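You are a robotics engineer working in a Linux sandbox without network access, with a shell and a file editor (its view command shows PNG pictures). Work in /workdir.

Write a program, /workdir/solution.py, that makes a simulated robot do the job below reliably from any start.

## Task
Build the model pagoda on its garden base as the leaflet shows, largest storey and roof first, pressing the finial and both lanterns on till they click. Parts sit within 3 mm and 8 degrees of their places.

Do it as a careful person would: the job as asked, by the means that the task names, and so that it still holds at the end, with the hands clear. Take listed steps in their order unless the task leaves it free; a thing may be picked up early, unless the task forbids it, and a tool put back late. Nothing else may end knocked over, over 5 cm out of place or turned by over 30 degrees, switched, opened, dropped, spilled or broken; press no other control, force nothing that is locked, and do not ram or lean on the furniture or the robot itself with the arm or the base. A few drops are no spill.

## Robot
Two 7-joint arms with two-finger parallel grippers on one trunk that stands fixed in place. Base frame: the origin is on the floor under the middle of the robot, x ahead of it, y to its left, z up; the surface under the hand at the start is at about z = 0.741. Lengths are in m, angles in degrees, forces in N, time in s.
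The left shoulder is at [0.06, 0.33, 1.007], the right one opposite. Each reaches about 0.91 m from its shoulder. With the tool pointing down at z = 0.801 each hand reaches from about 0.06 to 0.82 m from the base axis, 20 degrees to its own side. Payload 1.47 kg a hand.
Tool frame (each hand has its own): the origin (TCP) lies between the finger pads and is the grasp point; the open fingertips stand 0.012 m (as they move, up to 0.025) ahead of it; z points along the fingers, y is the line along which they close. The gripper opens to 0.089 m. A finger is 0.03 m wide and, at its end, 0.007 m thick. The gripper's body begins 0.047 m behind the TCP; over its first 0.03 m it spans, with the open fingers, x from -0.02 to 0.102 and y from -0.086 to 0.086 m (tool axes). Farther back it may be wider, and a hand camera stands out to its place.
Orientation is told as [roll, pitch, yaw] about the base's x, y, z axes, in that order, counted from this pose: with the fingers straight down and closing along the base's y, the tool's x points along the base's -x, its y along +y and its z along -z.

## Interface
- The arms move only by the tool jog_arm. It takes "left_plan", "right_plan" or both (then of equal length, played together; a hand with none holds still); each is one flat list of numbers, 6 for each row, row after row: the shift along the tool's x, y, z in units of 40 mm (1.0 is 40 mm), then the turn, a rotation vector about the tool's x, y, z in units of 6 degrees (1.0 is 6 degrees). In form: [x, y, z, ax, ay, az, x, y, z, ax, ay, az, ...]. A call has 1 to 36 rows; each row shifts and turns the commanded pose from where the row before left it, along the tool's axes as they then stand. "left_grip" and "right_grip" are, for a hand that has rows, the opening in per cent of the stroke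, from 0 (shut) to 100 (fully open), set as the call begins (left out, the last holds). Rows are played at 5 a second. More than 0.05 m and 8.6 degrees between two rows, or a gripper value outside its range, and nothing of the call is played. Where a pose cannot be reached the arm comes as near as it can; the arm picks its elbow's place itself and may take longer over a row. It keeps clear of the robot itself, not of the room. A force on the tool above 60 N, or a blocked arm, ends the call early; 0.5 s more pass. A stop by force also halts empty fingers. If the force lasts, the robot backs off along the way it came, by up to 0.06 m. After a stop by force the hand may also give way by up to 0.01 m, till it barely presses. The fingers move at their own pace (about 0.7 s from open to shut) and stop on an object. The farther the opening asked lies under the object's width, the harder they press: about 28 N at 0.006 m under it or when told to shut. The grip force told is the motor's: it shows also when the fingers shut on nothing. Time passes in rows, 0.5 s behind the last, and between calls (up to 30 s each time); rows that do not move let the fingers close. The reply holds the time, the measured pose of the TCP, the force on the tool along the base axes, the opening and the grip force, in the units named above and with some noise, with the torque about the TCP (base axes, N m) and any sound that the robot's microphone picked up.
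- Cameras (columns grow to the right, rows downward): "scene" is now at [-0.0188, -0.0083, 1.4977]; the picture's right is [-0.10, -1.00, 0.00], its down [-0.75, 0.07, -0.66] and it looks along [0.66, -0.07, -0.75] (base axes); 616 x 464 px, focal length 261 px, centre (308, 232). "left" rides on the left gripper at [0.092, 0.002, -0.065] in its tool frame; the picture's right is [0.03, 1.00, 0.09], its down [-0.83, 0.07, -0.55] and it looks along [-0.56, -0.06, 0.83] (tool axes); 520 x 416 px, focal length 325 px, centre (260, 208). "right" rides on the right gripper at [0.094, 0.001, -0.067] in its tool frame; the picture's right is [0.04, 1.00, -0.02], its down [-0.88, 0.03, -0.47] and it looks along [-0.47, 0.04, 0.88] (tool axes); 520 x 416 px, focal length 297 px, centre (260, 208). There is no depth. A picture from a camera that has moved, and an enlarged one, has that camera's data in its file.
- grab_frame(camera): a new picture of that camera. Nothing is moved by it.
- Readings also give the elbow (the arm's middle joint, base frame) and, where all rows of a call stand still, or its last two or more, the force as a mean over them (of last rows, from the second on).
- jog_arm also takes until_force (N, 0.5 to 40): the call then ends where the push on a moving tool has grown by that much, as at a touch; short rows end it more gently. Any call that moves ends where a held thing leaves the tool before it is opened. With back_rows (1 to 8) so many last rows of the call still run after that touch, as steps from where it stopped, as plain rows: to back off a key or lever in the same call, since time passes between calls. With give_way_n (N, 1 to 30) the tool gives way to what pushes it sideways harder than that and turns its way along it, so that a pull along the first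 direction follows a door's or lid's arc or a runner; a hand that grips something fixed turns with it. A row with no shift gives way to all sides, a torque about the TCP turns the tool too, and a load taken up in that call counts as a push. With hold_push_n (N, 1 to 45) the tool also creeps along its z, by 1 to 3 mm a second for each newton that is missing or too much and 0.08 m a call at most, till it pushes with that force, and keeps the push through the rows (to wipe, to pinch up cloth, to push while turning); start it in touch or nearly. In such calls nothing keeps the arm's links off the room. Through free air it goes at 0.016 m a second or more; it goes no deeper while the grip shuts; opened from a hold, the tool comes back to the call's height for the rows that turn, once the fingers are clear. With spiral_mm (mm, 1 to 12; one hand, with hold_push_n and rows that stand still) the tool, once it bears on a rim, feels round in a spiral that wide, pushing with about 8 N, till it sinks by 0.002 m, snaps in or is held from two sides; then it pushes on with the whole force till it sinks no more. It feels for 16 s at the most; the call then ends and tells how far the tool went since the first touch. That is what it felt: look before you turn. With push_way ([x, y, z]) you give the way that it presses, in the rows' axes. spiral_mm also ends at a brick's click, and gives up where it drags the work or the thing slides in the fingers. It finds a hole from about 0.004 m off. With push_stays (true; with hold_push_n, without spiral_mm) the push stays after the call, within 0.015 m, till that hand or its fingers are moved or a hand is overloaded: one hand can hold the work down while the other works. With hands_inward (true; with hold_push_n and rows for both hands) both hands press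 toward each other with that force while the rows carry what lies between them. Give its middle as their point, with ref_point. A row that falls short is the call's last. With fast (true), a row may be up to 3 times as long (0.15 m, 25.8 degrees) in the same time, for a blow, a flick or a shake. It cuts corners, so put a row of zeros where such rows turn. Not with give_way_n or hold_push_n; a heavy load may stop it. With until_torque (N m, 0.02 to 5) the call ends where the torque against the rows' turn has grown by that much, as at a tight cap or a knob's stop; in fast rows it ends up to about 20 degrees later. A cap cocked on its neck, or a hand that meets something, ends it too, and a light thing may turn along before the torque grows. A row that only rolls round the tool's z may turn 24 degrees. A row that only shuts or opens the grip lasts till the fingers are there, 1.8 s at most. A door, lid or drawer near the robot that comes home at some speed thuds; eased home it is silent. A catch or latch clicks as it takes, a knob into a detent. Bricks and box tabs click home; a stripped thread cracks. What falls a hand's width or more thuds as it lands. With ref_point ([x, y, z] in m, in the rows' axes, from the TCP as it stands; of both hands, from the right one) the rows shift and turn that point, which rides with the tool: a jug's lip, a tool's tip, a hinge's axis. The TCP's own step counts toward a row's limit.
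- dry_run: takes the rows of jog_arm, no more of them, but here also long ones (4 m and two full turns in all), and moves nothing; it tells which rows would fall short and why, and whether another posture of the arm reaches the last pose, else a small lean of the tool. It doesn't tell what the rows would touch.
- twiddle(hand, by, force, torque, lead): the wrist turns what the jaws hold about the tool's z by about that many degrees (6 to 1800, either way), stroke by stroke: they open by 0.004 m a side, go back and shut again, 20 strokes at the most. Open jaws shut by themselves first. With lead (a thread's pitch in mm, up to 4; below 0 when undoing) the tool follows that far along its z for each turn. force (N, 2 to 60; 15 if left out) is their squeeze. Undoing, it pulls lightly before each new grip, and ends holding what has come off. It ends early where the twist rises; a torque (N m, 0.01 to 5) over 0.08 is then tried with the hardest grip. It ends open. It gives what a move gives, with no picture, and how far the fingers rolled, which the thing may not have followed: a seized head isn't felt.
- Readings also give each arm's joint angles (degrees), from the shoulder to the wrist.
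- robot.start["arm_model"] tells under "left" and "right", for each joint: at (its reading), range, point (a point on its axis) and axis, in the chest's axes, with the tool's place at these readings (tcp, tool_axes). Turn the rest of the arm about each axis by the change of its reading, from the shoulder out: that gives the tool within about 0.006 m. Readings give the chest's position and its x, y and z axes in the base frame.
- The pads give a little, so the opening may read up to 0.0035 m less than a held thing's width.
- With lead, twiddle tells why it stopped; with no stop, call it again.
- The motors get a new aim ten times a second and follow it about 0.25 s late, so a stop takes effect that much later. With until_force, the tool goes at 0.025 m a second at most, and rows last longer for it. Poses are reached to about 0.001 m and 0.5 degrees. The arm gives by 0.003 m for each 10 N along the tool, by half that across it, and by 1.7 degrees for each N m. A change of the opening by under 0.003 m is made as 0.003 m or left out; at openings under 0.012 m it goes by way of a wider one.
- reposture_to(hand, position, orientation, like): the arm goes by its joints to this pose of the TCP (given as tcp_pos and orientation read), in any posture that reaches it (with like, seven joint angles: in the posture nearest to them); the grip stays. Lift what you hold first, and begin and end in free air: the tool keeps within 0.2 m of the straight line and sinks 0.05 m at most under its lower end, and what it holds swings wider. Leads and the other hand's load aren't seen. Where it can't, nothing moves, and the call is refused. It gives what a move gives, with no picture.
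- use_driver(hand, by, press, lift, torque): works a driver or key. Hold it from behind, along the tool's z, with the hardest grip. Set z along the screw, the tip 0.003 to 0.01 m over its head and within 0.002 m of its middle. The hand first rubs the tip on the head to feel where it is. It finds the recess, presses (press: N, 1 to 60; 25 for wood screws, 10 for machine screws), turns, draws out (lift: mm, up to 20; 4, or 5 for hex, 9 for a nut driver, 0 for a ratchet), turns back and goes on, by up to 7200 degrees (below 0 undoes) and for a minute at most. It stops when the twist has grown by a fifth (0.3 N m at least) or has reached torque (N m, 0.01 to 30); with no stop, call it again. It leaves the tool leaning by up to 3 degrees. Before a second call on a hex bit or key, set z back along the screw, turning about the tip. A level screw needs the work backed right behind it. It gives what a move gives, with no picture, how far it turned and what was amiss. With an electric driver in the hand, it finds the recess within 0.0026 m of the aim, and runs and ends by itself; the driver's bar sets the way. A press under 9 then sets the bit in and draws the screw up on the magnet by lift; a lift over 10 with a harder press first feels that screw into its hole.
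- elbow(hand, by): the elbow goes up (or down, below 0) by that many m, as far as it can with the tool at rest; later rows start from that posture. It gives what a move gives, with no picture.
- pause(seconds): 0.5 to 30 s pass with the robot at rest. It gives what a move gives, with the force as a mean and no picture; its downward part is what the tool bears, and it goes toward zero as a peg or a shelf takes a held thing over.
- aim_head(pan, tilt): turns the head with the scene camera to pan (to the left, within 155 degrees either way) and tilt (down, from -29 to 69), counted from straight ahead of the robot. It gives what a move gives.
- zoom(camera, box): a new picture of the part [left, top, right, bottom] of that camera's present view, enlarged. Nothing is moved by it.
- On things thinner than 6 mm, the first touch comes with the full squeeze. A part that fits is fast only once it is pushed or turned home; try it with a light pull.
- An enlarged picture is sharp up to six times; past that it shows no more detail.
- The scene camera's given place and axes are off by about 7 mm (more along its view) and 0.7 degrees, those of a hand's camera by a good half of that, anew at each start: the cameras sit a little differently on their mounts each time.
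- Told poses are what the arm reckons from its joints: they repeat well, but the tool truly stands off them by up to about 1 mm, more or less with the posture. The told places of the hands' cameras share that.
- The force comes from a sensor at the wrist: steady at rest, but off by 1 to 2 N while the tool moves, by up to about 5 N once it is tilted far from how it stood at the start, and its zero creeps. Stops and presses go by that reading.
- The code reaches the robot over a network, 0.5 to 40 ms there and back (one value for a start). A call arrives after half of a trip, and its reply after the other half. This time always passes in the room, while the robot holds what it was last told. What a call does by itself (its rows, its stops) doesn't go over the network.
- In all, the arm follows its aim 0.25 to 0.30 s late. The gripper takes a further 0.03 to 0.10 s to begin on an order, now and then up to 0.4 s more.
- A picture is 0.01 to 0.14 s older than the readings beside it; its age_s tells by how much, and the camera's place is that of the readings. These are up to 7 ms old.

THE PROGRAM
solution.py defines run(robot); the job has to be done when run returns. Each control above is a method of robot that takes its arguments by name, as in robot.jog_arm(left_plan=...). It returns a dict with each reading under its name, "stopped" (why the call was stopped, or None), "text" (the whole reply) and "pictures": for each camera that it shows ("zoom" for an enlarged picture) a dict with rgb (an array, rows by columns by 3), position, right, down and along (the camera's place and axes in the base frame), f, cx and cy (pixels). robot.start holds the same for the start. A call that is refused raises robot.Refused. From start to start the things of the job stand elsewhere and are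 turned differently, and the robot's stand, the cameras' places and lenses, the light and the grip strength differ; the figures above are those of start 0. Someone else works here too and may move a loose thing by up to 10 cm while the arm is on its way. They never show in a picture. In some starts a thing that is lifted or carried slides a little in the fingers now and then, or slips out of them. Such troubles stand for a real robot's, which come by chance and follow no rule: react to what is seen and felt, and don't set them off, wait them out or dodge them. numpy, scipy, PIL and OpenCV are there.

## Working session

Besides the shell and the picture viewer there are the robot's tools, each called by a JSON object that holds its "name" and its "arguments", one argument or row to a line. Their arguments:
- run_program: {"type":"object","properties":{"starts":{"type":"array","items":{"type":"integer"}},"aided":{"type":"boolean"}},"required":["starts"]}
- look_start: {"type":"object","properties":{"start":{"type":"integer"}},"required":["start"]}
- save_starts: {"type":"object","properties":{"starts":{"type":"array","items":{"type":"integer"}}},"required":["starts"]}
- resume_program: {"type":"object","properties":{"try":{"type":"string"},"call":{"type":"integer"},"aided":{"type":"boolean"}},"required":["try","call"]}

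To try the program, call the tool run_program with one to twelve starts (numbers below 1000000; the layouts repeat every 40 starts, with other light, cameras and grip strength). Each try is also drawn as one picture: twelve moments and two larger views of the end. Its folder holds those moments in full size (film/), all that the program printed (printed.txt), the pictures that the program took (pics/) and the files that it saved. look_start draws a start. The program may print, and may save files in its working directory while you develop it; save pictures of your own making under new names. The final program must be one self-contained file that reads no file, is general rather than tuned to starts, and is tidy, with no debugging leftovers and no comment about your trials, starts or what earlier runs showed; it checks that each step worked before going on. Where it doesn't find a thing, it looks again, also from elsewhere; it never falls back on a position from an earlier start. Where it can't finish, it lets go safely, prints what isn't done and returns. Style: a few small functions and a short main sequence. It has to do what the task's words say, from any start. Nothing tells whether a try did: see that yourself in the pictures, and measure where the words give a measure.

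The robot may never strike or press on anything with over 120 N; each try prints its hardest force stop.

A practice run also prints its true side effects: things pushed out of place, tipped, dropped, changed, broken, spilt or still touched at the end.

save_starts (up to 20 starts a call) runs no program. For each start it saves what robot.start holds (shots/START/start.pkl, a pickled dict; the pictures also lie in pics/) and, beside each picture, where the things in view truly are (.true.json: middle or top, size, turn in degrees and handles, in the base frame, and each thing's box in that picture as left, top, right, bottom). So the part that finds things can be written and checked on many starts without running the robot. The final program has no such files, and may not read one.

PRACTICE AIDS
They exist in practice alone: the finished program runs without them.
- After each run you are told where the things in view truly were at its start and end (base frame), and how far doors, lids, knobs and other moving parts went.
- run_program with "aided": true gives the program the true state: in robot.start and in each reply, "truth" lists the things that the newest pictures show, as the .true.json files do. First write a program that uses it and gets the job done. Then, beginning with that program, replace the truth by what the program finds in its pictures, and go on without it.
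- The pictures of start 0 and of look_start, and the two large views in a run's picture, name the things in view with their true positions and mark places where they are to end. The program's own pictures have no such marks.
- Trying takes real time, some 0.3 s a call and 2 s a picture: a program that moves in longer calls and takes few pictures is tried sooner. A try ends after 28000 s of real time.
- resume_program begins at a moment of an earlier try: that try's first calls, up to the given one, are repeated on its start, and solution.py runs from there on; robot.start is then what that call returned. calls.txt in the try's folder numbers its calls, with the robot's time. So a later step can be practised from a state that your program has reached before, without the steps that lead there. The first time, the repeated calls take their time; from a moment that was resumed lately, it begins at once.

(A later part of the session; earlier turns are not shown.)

```bash
cd /workdir && cat src/j_act.py src/k_main.py
```

```text
# ---------------------------------------------------------------- taking, fitting and letting go

TOUCH = 3       # N


def opening(rig, part, tool, width):
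    """How wide the fingers have room to open round a part."""
    gaps = np.array([2, 2.5, 3.5, 5, 7]) * MM
    costs = crowding(np.array([tool] * len(gaps)), width, gaps, rig.obstacles([part])) + MM / gaps
    return width + 2 * gaps[costs.argmin()]


def empty(move):
    return move.arm.width < max(move.width - 5.5 * MM, 1.5 * MM)


def check_grip(move):
    if not -3.5 * MM < move.arm.width - move.width < 1.5 * MM:
        raise Trouble(f"the fingers do not hold the {move.part.name} as they should")


def approach(rig, move, width):
    """Brings the opened fingers down round the part, after a last look with the hand's own camera."""
    arm, part = move.arm, move.part
    arm.other.retire()
    arm.grip(width)
    rise = part.points()[:, 2].max() - (part.pose @ move.tool)[2, 3] + 2 * HOVER
    arm.travel(backed_off(part.pose @ move.tool, rise))
    whole, (focus, radius) = arm.camera.whole(), part.handle()
    views = [arm.camera.close_up(whole, focus, radius + 8 * MM)]
    score = settle(rig, part, views, (1.5, 1.5, 1, 0.1, 0.1, 0.3))
    DBG('  hover', score, part.pose, arm.pose)
    SNAP('hover', views, [part], rig)
    if score < ABSENT and share_in_view(rig, part, whole) > 0.6:
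        raise Trouble(f"the {part.name} is no longer where it was")
    tool = part.pose @ move.tool
    arm.follow([backed_off(tool, height) for height in np.r_[rise - 5 * MM:0:-2.5 * MM, 0]], until_force=TOUCH)
    DBG('  down', untwist(inverse(tool) @ arm.pose) * 1000)
    if apart(arm.pose, tool)[0] > 1.8 * MM:
        arm.slide(backed_off(arm.pose, rise), 5 * MM)
        raise Trouble(f"the fingers met something on their way to the {part.name}")


def take(rig, move):
    """Grips the part and lifts it."""
    arm, part = move.arm, move.part
    approach(rig, move, opening(rig, part, part.pose @ move.tool, move.width))
    arm.grip(max(0, move.width - 7 * MM))
    arm.load, arm.hold = part, inverse(arm.pose) @ part.pose
    if move.place.support is rig.mat and 2 * MM < move.width - arm.width < 6 * MM:
        move.width = arm.width
        arm.grip(move.width - 7 * MM)
    DBG('  gripped', move.width * 1000, arm.width * 1000, arm.reading("grasp_force"), arm.reading("contact_force"))
    check_grip(move)
    arm.slide(shift(z=max(2 * HOVER, depth_in_place(move))) @ arm.pose, 5 * MM, until_force=4 * TOUCH)
    check_grip(move)


def tool_at(move, height):
    """The tool's pose with the held part so far above its place."""
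    return move.place.pose(height) @ inverse(move.arm.hold)


def height_of(move):
    return move.part.pose[2, 3] - move.place.pose()[2, 3]


def above_place(move):
    return np.linalg.norm((move.part.pose - move.place.pose())[:2, 3]) < HOVER


def depth_in_place(move):
    """How far the part has to rise to be well clear of its place."""
    return above_place(move) * max(0, move.place.entry + HOVER - height_of(move))


def meeting(move):
    """Points round the mouth of a place and on the end of the part that goes to it."""
    part, mouth = move.part, move.place.pose(move.place.entry)
    end = part.mesh.points[part.mesh.points[:, 2] < 45 * MM]
    return np.r_[apply(shift(z=-8 * MM) @ mouth, end), apply(shift(z=max(0, height_of(move) - move.place.entry)) @ mouth, end)]


def look_on(move, points, eyes):
    """Takes the free hand to where its camera sees the points across these eyes' lines of sight, if it can."""
    arm, place = move.arm, move.place
    sweep = np.concatenate([shift(z=rise) @ arm.boxes() for rise in np.linspace(-height_of(move), HOVER, 4)])
    with contextlib.suppress(Trouble):
        vantage(arm.other, points, [move.part, place.support, place.guide], points.mean(0) - eyes, sweep)


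def glance(arms, focus, radius):
    """A close-up and a whole view from each of these hands' cameras."""
    wholes = [arm.camera.whole() for arm in arms]
    return [(arm.camera.close_up(whole, focus, radius), whole) for arm, whole in zip(arms, wholes)]


def watch(rig, move, points):
    """Looks at the part with the hands' cameras, and trues its pose against what it is to sit on."""
    arm, part, place = move.arm, move.part, move.place
    focus, radius = (points.min(0) + points.max(0)) / 2, np.ptp(points, axis=0).max() / 2 + 15 * MM
    pairs = glance([arm.other] * arm.other.faces(focus), focus, radius)
    if part.long and arm.load:
        look_on(move, points, [arm.eye, arm.other.eye])
        pairs += glance([arm.other], focus, radius)
    else:
        pairs += glance([arm], focus, radius)
    views = [view for pair in pairs for view in pair[:1 + part.long]]
    pivot, spreads = (arm.pose, (2, 0.5, 2, 1.5, 4, 1.5)) if arm.load else (frame(part.centre()), (1.5, 1.5, 2, 3, 3, 3))
    before = part.pose
    score = track(rig, part, views, pivot, spreads)
    near = [thing for thing in (rig.base, *rig.built) if np.linalg.norm(thing.centre() - focus) < radius + thing.radius]
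    pin_in_sight = not arm.load or height_of(move) > place.entry + 15 * MM
    freedoms = [(thing, thing.pose, (0.1, 0.1, 0.3, 0.1, 0.1, 0.1) if thing.long and pin_in_sight else (0.001,) * 6)
                for thing in near] + [(part, pivot, spreads)]
    views = fit(freedoms, views, rig.things)
    if part.shape.period == ROUND:
        part.pose = part.pose @ turn("z", -bearing((inverse(before) @ part.pose)[:3, 0]))
    if arm.load:
        arm.hold = inverse(arm.pose) @ part.pose
    DBG('  watch', score, 'off', untwist(inverse(place.pose(place.entry if arm.load else 0)) @ part.pose) * np.repeat([1000, 57.3], 3), 'moved', untwist(inverse(pivot) @ part.pose @ inverse(before) @ pivot) * np.repeat([1000, 57.3], 3), 'support', [certainty(thing, views, rig.things) for thing in near], 'tip' if place.guide else '', place.guide.top() * 1000 if place.guide else '')
    SNAP('watch', views, [f[0] for f in freedoms], rig)
    return score


def line_up(rig, move):
    """Brings the held part just over the mouth of its place, by sight."""
    arm, place = move.arm, move.place
    for _ in range(4):
        check_grip(move)
        if watch(rig, move, meeting(move)) < ABSENT:
            raise Trouble(f"the {move.part.name} is not to be seen between the fingers")
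        if np.all(np.less(apart(arm.aim @ arm.hold, place.pose(place.entry + place.gap)), (1.5 * MM, 1.5))):
            return
        if place.gap < HOVER:
            arm.slide(tool_at(move, place.entry + 17 * MM), 5 * MM, until_force=TOUCH)
        arm.slide(tool_at(move, place.entry + place.gap), 3 * MM, until_force=TOUCH)


def lower(move, ring):
    """Lowers the held part into its place, slowly at the mouth and at the end; where it catches, tries a hair aside,
    at spots round the first, second or third ring."""
    arm, place = move.arm, move.place
    hair = (0.5 * ring + 0.7 * move.part.long) * MM
    for aside in [shift()] + [frame(turn("z", degrees)[:3, 0] * hair) for degrees in range(0, 360, 120 // ring)]:
        heights = [height_of(move)]
        while heights[-1] > place.drop:
            midway = place.drop + 6 * MM < heights[-1] < place.entry - 12 * MM
            heights.append(max(place.drop, heights[-1] - (3 if midway else 1) * MM))
        stopped = arm.follow([aside @ tool_at(move, height) for height in heights], until_force=1.3 * TOUCH)
        DBG('  lower', bool(stopped), untwist(inverse(place.pose(height_of(move))) @ move.part.pose)[:2] * 1000, height_of(move) * 1000, arm.reading("contact_force"))
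        check_grip(move)
        if height_of(move) < place.drop + 1.3 * MM:
            return True
        arm.slide(shift(z=3 * MM) @ arm.pose)
    return False


def put(rig, move):
    """Carries the held part to its place and sets it in."""
    arm, part, place = move.arm, move.part, move.place
    arm.travel(tool_at(move, place.entry + HOVER))
    check_grip(move)
    if place.support is rig.mat:
        return arm.slide(tool_at(move, place.drop), 2 * MM, until_force=TOUCH)
    look_on(move, meeting(move), [arm.eye])
    for ring in (1, 2, 3):
        line_up(rig, move)
        if lower(move, ring):
            return
        arm.slide(shift(z=place.entry + place.gap + 3 * MM - height_of(move)) @ arm.pose, 5 * MM)
    raise Trouble(f"the {part.name} does not go in")


def let_go(rig, move):
    """Opens the fingers and draws them up and away."""
    arm, part = move.arm, move.part
    arm.load = None
    arm.grip(opening(rig, part, arm.pose, max(move.width, arm.width)))
    arm.slide(backed_off(arm.pose, part.points()[:, 2].max() - arm.pose[2, 3] + 1.5 * HOVER), 6 * MM)


def press(rig, part):
    """Presses straight down on a part's point, harder and harder, till it clicks."""
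    move = plan_press(rig, part)
    arm, pushed, seen = move.arm, np.zeros(3), part.pose
    approach(rig, move, move.width)
    part.pose, straight, rest = seen, arm.pose[:3, 3], arm.reading("contact_force")
    while not rig.clicked and (force := arm.reading("contact_force") - rest)[2] < 43 and pushed[2] > -0.06:
        drift = straight - arm.pose[:3, 3]
        DBG('  press', drift * 1000, force)
        if drift[2] > 10 * MM:
            break
        step = np.r_[(drift + 0.25 * MM * force)[:2], -2 * MM]
        arm.slide(frame(step) @ arm.aim)
        pushed += step
    arm.slide(frame(arm.pose[:3, 3] - straight - pushed + UP * MM) @ arm.aim, 4 * MM)
    arm.grip(move.width + 8 * MM)
    arm.slide(shift(z=1.2 * HOVER) @ arm.pose, 4 * MM)
    if not rig.clicked:
        raise Trouble(f"the {part.name} does not click")


def nudge(rig, move):
    """Shoves a part gently with the shut fingers."""
    arm, part = move.arm, move.part
    DBG('nudge', part.name, move.cost, part.pose @ move.tool, move.push * 1000)
    approach(rig, move, 0)
    start = arm.pose[:3, 3]
    arm.slide(frame(move.push) @ arm.aim, 2.5 * MM, until_force=1.5 * TOUCH)
    DBG('  nudged', (arm.pose[:3, 3] - start) * 1000, arm.reading("contact_force"))
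    part.pose = frame(arm.pose[:3, 3] - start - unit(move.push) * 3 * MM) @ part.pose
    arm.slide(frame(-unit(move.push) * 2 * MM) @ arm.pose)
    arm.slide(shift(z=2.5 * HOVER) @ arm.pose, 4 * MM)


def seated(part, place):
    """Whether the part sits in its place; the pillar would stand far higher if its foot had missed the socket."""
    off = inverse(place.pose()) @ part.pose
    turned = part.shape.period != ROUND and abs(wrap(bearing(off[:3, 0]), part.shape.period)) > 5
    miss = apply(off, part.middle) - part.middle
    miss[2] -= np.clip(miss[2], 0, place.drop * place.clicks)
    return np.linalg.norm(miss) < (5 if part.long else 2.2) * MM and angle(off[:3, 2], UP) < 3 and not turned


def put_back(rig, move, origin):
    """Sets what the fingers still hold down where it came from; a part that has left them has to be found anew."""
    arm, part, tool = move.arm, move.part, origin @ move.tool
    if not empty(move) and apart(arm.pose, tool)[0] > 2 * HOVER:
        arm.slide(shift(z=depth_in_place(move)) @ arm.pose, 5 * MM)
        with contextlib.suppress(Trouble):
            arm.travel(shift(z=2 * HOVER) @ tool)
            if part.long:
                lower(replace(move, place=Place(rig.holder, inverse(rig.holder.pose) @ origin, HOVER, drop=HOVER / 2)), 3)
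    if not empty(move):
        arm.slide(shift(z=tool[2, 3] - arm.pose[2, 3]) @ arm.pose, 2 * MM, until_force=TOUCH)
    fallen = empty(move)
    let_go(rig, move)
    if fallen and above_place(move):
        part.pose = move.place.pose()
    elif fallen:
        part.pose = shift(z=rig.mat.pose[2, 3] - part.points()[:, 2].min()) @ part.pose
        rig.forget(part)


def straighten_tower(rig):
    """Notes that the pillar has drawn the storeys and roofs into line over the plinth."""
    for part in rig.built:
        if part.shape.seat:
            part.pose = frame((rig.base.pose - part.pose)[:3, 3] * (1, 1, 0)) @ part.pose


def carry_out(rig, move):
    """Makes a move, and looks how the part then lies."""
    DBG('move', move.part.name, move.arm.hand, move.cost, 'tool', move.tool, 'to', move.place.pose())
    origin = move.part.pose
    try:
        take(rig, move)
        put(rig, move)
    except Trouble:
        DBG('mishap', __import__('sys').exc_info()[1], move.arm.width * 1000, move.part.pose)
        if move.arm.load:
            put_back(rig, move, origin)
        raise
    let_go(rig, move)
    move.part.pose = shift(z=-height_of(move)) @ move.part.pose
    if move.part.long:
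        move.part.pose = move.place.pose()
        straighten_tower(rig)
    focus, radius = move.part.handle()
    if move.place.support is not rig.mat and watch(rig, move, focus + np.array([[-0.8], [0.8]]) * radius) < ABSENT:
        raise Trouble(f"the {move.part.name} did not stay where it was put")
# ---------------------------------------------------------------- the job

def follow_base(rig, whole):
    """Notes any shift of the garden base, and with it of all that is built on it."""
    view, base = rig.head.close_up(whole, rig.base.centre(), 0.15), rig.base
    poses = [about(base, turn("z", yaw)) for yaw in sorted(range(-30, 31, 2), key=abs)]
    found = base.at(match(base, [view], poses, ball(0.11, 1.5 * MM), 1.5 * MM, rig.things)[1])
    score = settle(rig, found, [view], (3, 3, 0.01, 0.01, 0.01, 2))
    DBG('  base', score, untwist(inverse(base.pose) @ found.pose) * np.repeat([1000, 57.3], 3))
    SNAP('base', [view], [found], rig)
    if score > FAINT and np.any(np.greater(apart(base.pose, found.pose), (1.2 * MM, 1))):
        motion = found.pose @ inverse(base.pose)
        for thing in (base, *rig.built):
            thing.pose = motion @ thing.pose


def check_model(rig):
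    """Looks the model over with the head camera; an uppermost part that is not in its place no longer counts as built."""
    for arm in rig.arms:
        arm.retire()
    whole, seats = rig.head.whole(), places(rig)
    follow_base(rig, whole)
    buried = [thing for part in rig.built for thing in (seats[part].support, seats[part].guide)]
    for part in [part for part in rig.built if part not in buried and presence(rig, part, rig.head, whole) < ABSENT]:
        if all(np.linalg.norm(other.centre() - part.centre()) > other.radius for other in rig.loose()):
            inspect(rig, part)
            if part.pose is None or not seated(part, seats[part]):
                rig.built.remove(part)
                raise Trouble(f"the {part.name} is no longer in its place")


def locate(rig, part):
    """Finds just how a part lies, and where its neighbours are."""
    for _ in range(4):
        survey(rig, part)
        inspect(rig, part)
        if all(other.pose is not None or other in rig.unfound for other in rig.parts):
            return
    survey(rig, part)


def perform(rig, part, move):
    if np.isinf(move.cost):
        raise Trouble(f"there is no room to grip the {part.name}")
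    (carry_out if move.place else nudge)(rig, move)


def will_be_boxed_in(rig, part):
    """Whether a loose part will be hard to take once the parts before it are in their places."""
    if part.pose is None or np.linalg.norm(under(rig, part) - rig.base.pose[:3, 3]) > 0.18:
        return False
    seats, poses = places(rig), {other: other.pose for other in rig.parts[:rig.parts.index(part)]}
    for other in poses:
        other.pose = seats[other].pose()
    cost = plan(rig, part, seats[part]).cost
    for other, pose in poses.items():
        other.pose = pose
    return cost > HARD


def clear_site(rig):
    """Moves those parts away that the model would box in."""
    for part in rig.loose():
        for attempt in range(4):
            if not will_be_boxed_in(rig, part):
                break
            DBG('boxed in', part.name, part.pose)
            with contextlib.suppress(Trouble):
                locate(rig, part)
                perform(rig, part, plan_rescue(rig, part, attempt / 2))


def mount(rig, part, mishaps):
    """Gets a part to its place, by as many moves as that takes, and presses it home if it is to click."""
    place = places(rig)[part]
    for _ in range(16):
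        locate(rig, part)
        if mishaps:
            check_model(rig)
        if not seated(part, place):
            move = plan(rig, part, place)
            if move.cost + 2 * max(0, mishaps - 1) > HARD and not part.long:
                rescue = plan_rescue(rig, part, mishaps)
                move = rescue if rescue.cost + 5 < move.cost + 2 * mishaps else move
            perform(rig, part, move)
            mishaps = 0
        if seated(part, place):
            if place.clicks and not rig.clicked:
                press(rig, part)
                part.pose = place.pose()
            rig.built, rig.clicked = [*rig.built, part], False
            return
    raise Trouble(f"the {part.name} could not be brought to its place")


def build(rig):
    """Mounts the parts in the leaflet's order and checks the model; a part that gives trouble is tried again."""
    mishaps = dict.fromkeys(rig.parts, 0)
    while True:
        try:
            for part in rig.parts:
                if part not in rig.built:
                    mount(rig, part, mishaps[part])
                    mishaps[part] += 1
            return check_model(rig)
        except Trouble:
            DBG('TROUBLE', __import__('sys').exc_info()[1])
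            mishaps[part] += 1
            if mishaps[part] > 6:
                raise


def twice_if_needed(step, *arguments):
    try:
        step(*arguments)
    except Trouble:
        DBG('TROUBLE', __import__('sys').exc_info()[1])
        step(*arguments)


def run(robot):
    rig = Rig(robot)
    try:
        twice_if_needed(get_ready, rig)
        twice_if_needed(survey, rig, rig.parts[0])
        clear_site(rig)
        build(rig)
    except Trouble as trouble:
        left = [name for name in kit() if name not in [part.name for part in rig.built]]
        print(f"Stopped, because {trouble}. Not done: {', '.join(left) or 'the last check'}.")
    for arm in rig.arms:
        with contextlib.suppress(Trouble):
            arm.retire()
```

```bash
cd /workdir && cat src/e_robot.py src/f_setup.py
```

```text
# ---------------------------------------------------------------- the robot

def camera_pose(picture):
    axes = np.c_[picture["right"], picture["down"], picture["along"]]
    return frame(picture["position"], Rotation.from_matrix(axes).as_matrix())


class Rig:
    """The robot with its latest readings, and the things known to be round it."""

    def __init__(self, robot):
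        self.robot, self.readings, self.moved, self.clicked = robot, dict(robot.start), 0.0, False
        self.base = self.mat = self.holder = None
        self.things, self.parts, self.built = [], [], []
        self.doubted, self.unfound, self.last_seen = [], [], {}
        self.arms = [Arm(self, hand) for hand in HANDS]
        self.head = Camera(self, "scene")

    def call(self, control, **arguments):
        try:
            reply = getattr(self.robot, control)(**arguments)
        except self.robot.Refused as refusal:
            raise Trouble(f"{control} was refused: {refusal}") from None
        self.readings.update(reply)
        heard = str(reply.get("heard"))
        self.clicked = (self.clicked or "snap" in heard or "click" in heard) and "pop" not in heard
        if control == "reposture_to":
            self.moved = reply["t"]
        for arm in self.arms:
            if arm.load:
                arm.load.pose = arm.pose @ arm.hold
        return reply

    def loose(self):
        return [part for part in self.parts if part.pose is not None and part not in self.built]

    def standing(self):
        return [self.base, self.holder, *self.built, *self.loose()]

    def forget(self, part):
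        """Drops a part's pose; the arms keep off that spot till the part is found again."""
        self.last_seen[part], part.pose = part.at(part.pose), None

    def obstacles(self, without=()):
        """Boxes round the known things; the pillar, which topples at a touch, gets a wider berth while it is loose."""
        known = [self.last_seen.get(thing) if thing.pose is None else thing for thing in self.things if thing not in without]
        boxes = [thing.pose @ thing.boxes * ((1.6, 1.6, 1, 1) if thing.long and thing not in self.built else 1)
                 for thing in known if thing]
        return np.concatenate(boxes if self.built or self.loose() else boxes + [self.base.pose @ unexplored()])


class Camera:
    def __init__(self, rig, name):
        self.rig, self.name, self.correction = rig, name, np.eye(4)
        self.green, self.grey_by_green = np.array([60, 100, 85]), np.array([2.2, 1.42, 1.6])
        self.first = rig.readings["pictures"][name]
        self.size = np.array(np.shape(self.first["rgb"])[1::-1])

    def view(self, picture):
        covers = box_faces(np.concatenate([arm.boxes() for arm in self.rig.arms]))
        return View(np.asarray(picture["rgb"], np.uint8), camera_pose(picture) @ self.correction, picture["f"],
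                    np.array([picture["cx"], picture["cy"]]) - 0.5, self.green * self.grey_by_green, covers)

    def enlarged(self, whole, corner, size):
        """An enlarged picture, with its colours brought into line with the whole view's."""
        left, top, right, bottom = (int(v) for v in np.round(np.r_[corner, corner + size]))
        picture = self.rig.call("zoom", camera=self.name, box=[left, top, right, bottom])["pictures"]["zoom"]
        gain = (whole.rgb[top:bottom, left:right].mean((0, 1)) + 1) / (np.mean(picture["rgb"], (0, 1)) + 1)
        return {**picture, "rgb": np.minimum(picture["rgb"] * gain, 255)}

    def whole(self):
        if self.rig.readings["t"] < self.rig.moved + 0.4:
            self.rig.call("pause", seconds=0.5)
        picture = self.rig.call("grab_frame", camera=self.name)["pictures"][self.name]
        rgb = np.asarray(picture["rgb"])[::4, ::4]
        if greenish(rgb).mean() > 0.03:
            self.green = np.median(rgb[greenish(rgb)], 0) + 1
        return self.view(picture)

    def doubled(self):
        """The whole view, put together from four enlarged quarters."""
        whole, half = self.whole(), self.size / 2
        rows = [[self.enlarged(whole, half * (u, v), half) for u in (0, 1)] for v in (0, 1)]
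        return self.view({**rows[0][0], "rgb": np.vstack([np.hstack([p["rgb"] for p in row]) for row in rows])})

    def close_up(self, whole, point, radius):
        """An enlarged view of what the present whole view shows within a radius of the point."""
        size = self.size * np.clip(2.2 * radius / whole.pixel_size(point) / self.size[1], 1 / 6, 1)
        return self.view(self.enlarged(whole, np.clip(whole.project(point) - size / 2, 0, self.size - size), size))


class Arm:
    def __init__(self, rig, hand):
        self.rig, self.hand, self.camera = rig, hand, Camera(rig, hand)
        chest = frame(rig.readings["chest position"], np.array(rig.readings["chest axes"]).T)
        self.kinematics = Kinematics(rig.readings["arm_model"][hand], chest)
        self.side = np.sign(self.kinematics.points[0, 1])
        self.home = frame(self.kinematics.points[0] + (0.3, 0.07 * self.side, 0.1)) @ attitude(0)
        self.home_posture = self.kinematics.solve([self.home])[0][0]
        self.mount = inverse(self.pose) @ camera_pose(self.camera.first)
        self.aim, self.load, self.hold = self.pose, None, None

    def reading(self, name):
        return np.array(self.rig.readings[f"{self.hand}_{name}"])

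    @property
    def pose(self):
        axes = Rotation.from_euler("xyz", self.reading("orientation"), degrees=True).as_matrix()
        return frame(self.reading("tcp_pos"), axes) @ turn("y", 180)

    @property
    def width(self):
        return float(self.reading("width"))

    @property
    def eye(self):
        return (self.pose @ self.mount)[:3, 3]

    @property
    def other(self):
        return next(arm for arm in self.rig.arms if arm is not self)

    def outward(self, point):
        return bearing(point - self.kinematics.points[0])

    def carried_boxes(self):
        boxes = hand_boxes(self.width)
        return np.concatenate([boxes, self.hold @ self.load.boxes]) if self.load else boxes

    def boxes(self):
        links = self.kinematics.link_boxes([self.reading("joint angles")])[0][0]
        return np.concatenate([links, self.pose @ hand_boxes(self.width)])

    def gaps(self, postures, keep_off=()):
        """For each posture, the gap between each obstacle and the arm with its load; and the tool's pose."""
        links, tools = self.kinematics.link_boxes(postures)
        moving = np.concatenate([links, tools[:, None] @ self.carried_boxes()], 1)
        return np.c_[clearances(moving, self.rig.obstacles([self.load]), 35 * MM),
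                     clearances(moving, np.array([*self.other.boxes(), *keep_off]), 55 * MM) - 20 * MM], tools

    def effort(self, poses, fixed):
        """How awkward it is to reach each pose, with the other arm at home; infinite if it cannot be done."""
        postures, reached = self.kinematics.solve(poses)
        links, tools = self.kinematics.link_boxes(postures)
        parked = self.other.kinematics.link_boxes([self.other.home_posture])[0][0]
        reached &= (self.kinematics.room(postures).min(1) > 4) & (clearances(links, fixed).min(1) > 15 * MM)
        reached &= clearances(np.concatenate([links, tools[:, None] @ hand_boxes(0)[-4:]], 1),
                              np.concatenate([parked, self.other.home @ hand_boxes(OPEN)]), 0.05).min(1) > 0.04
        return np.where(reached, self.kinematics.strain(postures), np.inf)

    def route(self, goal, posture):
        """Poses and postures by which the joints can go to the goal without coming near anything."""
        nodes = [(self.pose, self.reading("joint angles")), (goal, posture)]
        for pose, seed in nodes[:2]:
            exits = [shift(-back, 0, up) @ pose for back in (0, 0.1, 0.2) for up in (0.04, 0.1, 0.2, 0.3)]
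            exits += [shift(0, aside, 0.1) @ pose for aside in (-0.12, 0.12)]
            nodes += [node[:2] for node in zip(exits, *self.kinematics.solve(exits, seed)) if node[2]]
        nodes.append((self.home, self.home_posture))
        end_gaps, ends = self.gaps([nodes[0][1], posture])

        def length(a, b):
            return apart(nodes[a][0], nodes[b][0])[0] + 0.003 * np.abs(nodes[a][1] - nodes[b][1]).max()

        @functools.cache
        def leeway(a, b):
            """What share of the wished margin is kept between two nodes; near the ends less is wished."""
            gaps, tools = self.gaps(np.linspace(nodes[a][1], nodes[b][1], 2 + int(length(a, b) / 0.012)))
            away = np.linalg.norm(tools[:, None, :2, 3] - ends[:, :2, 3], axis=2)[..., None]
            margin = min(12 * MM + 0.04 * length(a, b), 34 * MM)
            wished = np.minimum(margin, (end_gaps - 1.5 * MM + 0.15 * away).min(1))
            return (1 + (gaps - wished) / np.maximum(wished, 4 * MM)).min()

        for least in (1, 0.75, 0.5):
            queue, left = [(0.0, 0.0, [0])], set(range(len(nodes)))
            while queue:
                _, cost, path = heapq.heappop(queue)
                if path[-1] in left and (len(path) == 1 or leeway(*path[-2:]) >= least):
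                    if path[-1] == 1:
                        DBG('  tight route', least) if least < 1 else 0
                        return [nodes[k] for k in path[1:]]
                    left.remove(path[-1])
                    for k in left:
                        onward = cost + length(path[-1], k) + 0.05
                        heapq.heappush(queue, (onward + length(k, 1), onward, path + [k]))
        raise Trouble(f"the {self.hand} arm finds no free way")

    def travel(self, goal, detours=3):
        """Goes to a pose through free air; where the robot picks another posture on the way, the rest is planned anew."""
        postures, reached = self.kinematics.solve([goal])
        if not reached[0]:
            raise Trouble(f"the {self.hand} arm cannot reach there")
        if np.any(np.greater(apart(self.pose, goal), (2 * MM, 1))):
            for pose, posture in self.route(goal, postures[0]):
                self.reposture(pose, posture)
                if detours and np.abs(posture - self.reading("joint angles")).max() > 17:
                    return self.travel(goal, detours - 1)

    def retire(self):
        self.travel(self.home)

    def reposture(self, pose, posture):
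        """Goes by the joints, in stages short enough to leave the robot no other posture or path to choose."""
        now = self.reading("joint angles")
        postures = np.linspace(now, posture, 3 + int(np.abs(posture - now).max() / 2.5))
        path = self.kinematics.chain(postures)[2]
        way = path[:, :3, 3] - path[0, :3, 3]
        swing, sag = np.linalg.norm(np.cross(way, unit(way[-1])), axis=1).max(), min(0, way[-1, 2]) - way[:, 2].min()
        if swing > 0.16 or sag > 0.03 or np.abs(posture - now).max() > (100 if posture[5] > -20 and posture[1] > -55 else 19):
            self.reposture(path[len(path) // 2], postures[len(path) // 2])
            return self.reposture(pose, posture)
        angles = Rotation.from_matrix((pose @ turn("y", 180.001))[:3, :3]).as_euler("xyz", degrees=True)
        try:
            stopped = self.rig.call("reposture_to", hand=self.hand, position=pose[:3, 3].tolist(),
                                    orientation=angles.tolist(), like=posture.tolist())["stopped"]
            self.note_aim(pose, stopped)
        except Trouble:
            DBG('refused', self.hand, pose, now, posture, __import__('sys').exc_info()[1])
            stopped = self.follow([*path[1:-1], pose, pose])
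        DBG('OTHER POSTURE', now, posture, self.reading("joint angles")) if np.abs(posture - self.reading("joint angles")).max() > 17 else 0
        if np.any(np.greater(apart(self.pose, pose), (5 * MM, 2))):
            raise Trouble(f"the {self.hand} arm did not get where it should: {stopped}")

    def note_aim(self, goal, stopped):
        """Keeps track of the commanded pose, from which the next rows count."""
        self.aim = self.pose if stopped or apart(goal, self.pose)[0] > 2 * MM else goal

    def follow(self, poses, **options):
        """Leads the tool through these poses, one a row; tells why it was stopped, if it was."""
        for k in range(0, len(poses), 36):
            stretch = poses[k:k + 36]
            rows = np.array([untwist(inverse(a) @ b) for a, b in zip([self.aim] + stretch, stretch)])
            options[f"{self.hand}_plan"] = (rows / np.repeat([40 * MM, np.radians(6)], 3)).ravel().tolist()
            stopped = self.rig.call("jog_arm", **options)["stopped"]
            self.note_aim(stretch[-1], stopped)
            if stopped:
                return stopped
        return None

    def slide(self, goal, step=20 * MM, rest=0, **options):
        """Goes straight to a pose in rows of this length, then rests for some rows."""
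        distance, degrees = apart(self.aim, goal)
        count = int(np.ceil(max(distance / step, degrees / 4, 1)))
        return self.follow([blend(self.aim, goal, min(1, (k + 1) / count)) for k in range(count + rest)], **options)

    def grip(self, width):
        self.slide(self.aim, rest=1, **{f"{self.hand}_grip": float(np.clip(width / OPEN * 100, 0, 100))})

    def looking_at(self, point, tool, distance, below=0.0):
        """The pose with these tool axes from which the camera sees the point so far below its picture's middle."""
        return frame(point - apply(tool @ self.mount @ turn("x", -below), UP * distance)) @ tool

    def faces(self, point):
        """Whether the point lies near and in front of the hand's camera."""
        seen = apply(inverse(self.pose @ self.mount), point)
        return bool(0 < seen[2] < 0.45 and np.abs(seen[:2]).max() < 0.75 * seen[2])

    def within_reach(self, poses, keep_off=()):
        """Those of the poses that the arm can take up with room to spare."""
        postures, reached = self.kinematics.solve(poses)
        easy = np.flatnonzero(reached & (self.kinematics.strain(postures) < 0.7))
        return [poses[k] for k in easy[self.gaps(postures, keep_off)[0][easy].min(1) >= 25 * MM]]

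    def headroom(self, pose):
        """The narrowest gap on the joints' straight way to a pose."""
        way = np.linspace(self.reading("joint angles"), self.kinematics.solve([pose])[0][0], 8)
        return self.gaps(way[2:])[0].min()
# ---------------------------------------------------------------- finding the work and truing the cameras

DESK_HEIGHT = 0.748
MAT_MIDDLE = -40.5


def plan_view(view, pose, x, y, step):
    """The view's colours on a grid in the x-y plane of a pose, with the grid's points."""
    grid = np.stack(np.meshgrid(np.arange(*x, step), np.arange(*y, step), [0.0], indexing="ij"), -1)[:, :, 0]
    points = apply(pose, grid)
    pixels = view.project(points)
    return sample(cv2.blur(view.rgb, (3, 3)), pixels) * view.inside(pixels)[..., None], points


def mat_guess(view):
    """The greenest oblong of the mat's size at desk height, and the share of it that is green."""
    best = (0.0, None)
    for yaw in range(-20, 21):
        level = shift(0.55, 0, DESK_HEIGHT) @ turn("z", yaw)
        rgb, points = plan_view(view, level, (-0.4, 0.45), (-0.8, 0.8), 5 * MM)
        share = cv2.blur(cv2.blur(np.float32(greenish(rgb)), (163, 45)), (9, 5))
        if share.max() > best[0]:
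            best = (share.max(), frame(points.reshape(-1, 3)[share.argmax()], level[:3, :3]))
    return best


def balance(camera, view, base):
    """Notes how the plinth's grey compares with the mat's green in this camera, unless a shadow lies on either."""
    spots = [(x, y, 24.8) for x in (-20, -15, -10, 10, 15, 20) for y in range(-20, 21, 5)]
    grey = np.median(sample(view.rgb, view.project(apply(base.pose, np.array(spots) * base.mm))), 0)
    if 1.15 < grey[1] / camera.green[1] < 1.8:
        camera.grey_by_green = (camera.grey_by_green + 2 * grey / camera.green) / 3


def spot_base(base, view, reach, yaws):
    """Where one view shows the garden base near its present pose, and how surely; a coarse search, then a fine one."""
    fine = []
    for depth, size, reach, yaws in ((0.12, 1.5 * MM, reach, yaws), (0.06, 0.7 * MM, 6 * MM, (-0.7, 0, 0.7))):
        sight = base.centre() - view.pose[:3, 3]
        rough = [match(base, [view], [frame(sight * farther) @ about(base, turn("z", yaw)) for yaw in yaws],
                       ball(reach, size), size) for farther in np.linspace(-depth, depth, 13)]
        for found in (base.at(pose) for _, pose in sorted(rough, key=first)[-3:]):
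            fit([(found, found.pose, (10, 10, 10, 0.5, 0.5, 3))], [view])
            fine.append((certainty(found, [view]), found.pose))
        base = base.at(max(fine, key=first)[1])
    return max(fine, key=first)


def find_base(rig):
    """The garden base as the head camera sees it."""
    base = Thing("garden base", garden_base())
    for pan in (0, 25, -25):
        rig.call("aim_head", pan=pan, tilt=49)
        whole = rig.head.whole()
        share, mat = mat_guess(whole)
        if share > 0.3:
            base.pose = mat @ shift(-MAT_MIDDLE * MM)
            view = rig.head.close_up(whole, base.centre(), 0.17)
            score, pose = spot_base(base, view, 0.06, range(-6, 7, 2))
            if score > 0.25:
                balance(rig.head, view, base.at(pose))
                base.pose = frame(view.on_level(view.project(pose[:3, 3]), DESK_HEIGHT)) @ turn("z", bearing(pose[:3, 0]))
                return base, (rig.head, view, pose)
    raise Trouble("the garden base is not to be seen")


def views_of_base(arm, base):
    """Close-ups of the base from six unlike attitudes, far and near, each with the pose at which it shows the base."""
    centre, looks, used = base.centre(), [], [arm.pose]
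    tools = [attitude(arm.outward(centre) + heading, tilt) @ turn("z", roll)
             for heading in (0, -40, 40) for tilt in (0, 20, 40, 60) for roll in (0, -40, 40, -80, 80)]
    near, far = (arm.within_reach([arm.looking_at(centre, tool, distance) for distance in distances for tool in tools])
                 for distances in ((0.21, 0.25, 0.29), (0.48, 0.44, 0.4)))
    while near and far and len(looks) < 6 and len(used) < 10:
        poses = far if len(used) in (1, 6) else near
        used.append(max(poses, key=lambda pose: round(min(apart(pose, old)[1] for old in used))))
        arm.travel(used[-1])
        view = arm.camera.close_up(arm.camera.whole(), centre, 0.09)
        score, pose = spot_base(base, view, 0.04, (-2, 0, 2))
        DBG('base', arm.hand, used[-1], arm.reading("joint angles"), score, pose)
        if score > 0.25:
            base = base.at(pose)
            balance(arm.camera, view, base)
            looks.append((arm.camera, view, pose))
    if len(looks) < 4:
        raise Trouble(f"the {arm.hand} camera does not see the garden base well")
    return looks


def calibrate(base, looks):
    """Finds how the cameras truly sit, together with the base's pose and the kit's scale."""
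    cameras = list(dict.fromkeys(camera for camera, _, _ in looks))
    eyes, start = [view.pose for _, view, _ in looks], level(looks[-1][2])
    spreads = np.r_[0.05, [0.03] * 3, 0.001, 0.001, 0.05, ([0.004, 0.004, 0.012] + [0.01] * 3) * len(cameras),
                    ([0.0005] * 3 + [0.001] * 3) * len(looks)]

    def arrange(x):
        base.pose = start @ twist(x[1:7])
        for k, camera in enumerate(cameras):
            camera.correction = twist(x[7 + 6 * k:])
        for (camera, view, _), eye, offset in zip(looks, eyes, x[-6 * len(looks):].reshape(-1, 6)):
            view.pose = eye @ camera.correction @ twist(offset)
            view.pose[:3, 3] = base.pose[:3, 3] + (view.pose[:3, 3] - base.pose[:3, 3]) / (1 + x[0])

    x, sightings = np.zeros(len(spreads)), []
    for _, view, pose in looks:
        base.pose = pose
        sightings.append(Sighting(view, base, (), 0.7 * MM))
    for tolerance in (100, 10, 1):
        x = adjust(arrange, x, spreads, sightings, tolerance)
    for reach in (2.0, 1.5, 1.0, 0.7, 0.5):
        sightings = [Sighting(view, base, (), reach * MM) for _, view, _ in looks]
        x = adjust(arrange, x, spreads, sightings)
    DBG('calib', 1 + x[0], base.pose, x[7:25] * 1000, np.abs(x[25:].reshape(-1, 6)).max(0) * 1000, [s.clear.mean() for s in sightings], [np.median(np.abs(s.misses())) for s in sightings])
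    if min(sighting.clear.mean() for sighting in sightings) < 0.3:
        raise Trouble("the cameras do not agree on the garden base")
    return 1 + x[0]


def furnish(rig, pose, scale):
    """Notes the garden base, what stands round it, and its parts, whose places are not known yet."""
    rig.base = Thing("garden base", garden_base(), scale, pose)
    rig.mat = Thing("mat", cutting_mat(), scale, pose @ shift(MAT_MIDDLE * scale * MM))
    rig.holder = Thing("holder", holder(), scale, pose @ shift(36.3 * scale * MM, -388.3 * scale * MM))
    rig.parts = [Thing(name, shape, scale) for name, shape in kit().items()]
    rig.things = [Thing("desk", surroundings(), 1.0, pose), rig.mat, rig.holder, rig.base, *rig.parts]


def get_ready(rig):
    """Raises both hands, finds the garden base and trues the cameras on it."""
    for camera in (rig.head, *(arm.camera for arm in rig.arms)):
        camera.correction = np.eye(4)
    for arm in rig.arms:
        arm.slide(shift(z=max(0, arm.home[2, 3] - arm.pose[2, 3])) @ arm.pose, 30 * MM)
    for arm in rig.arms:
        arm.reposture(arm.home, arm.home_posture)
    base, *looks = find_base(rig)
    furnish(rig, base.pose, 1.0)
    for arm in rig.arms:
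        looks += views_of_base(arm, base)
        arm.retire()
    scale = calibrate(base, looks)
    furnish(rig, base.pose, scale)
```

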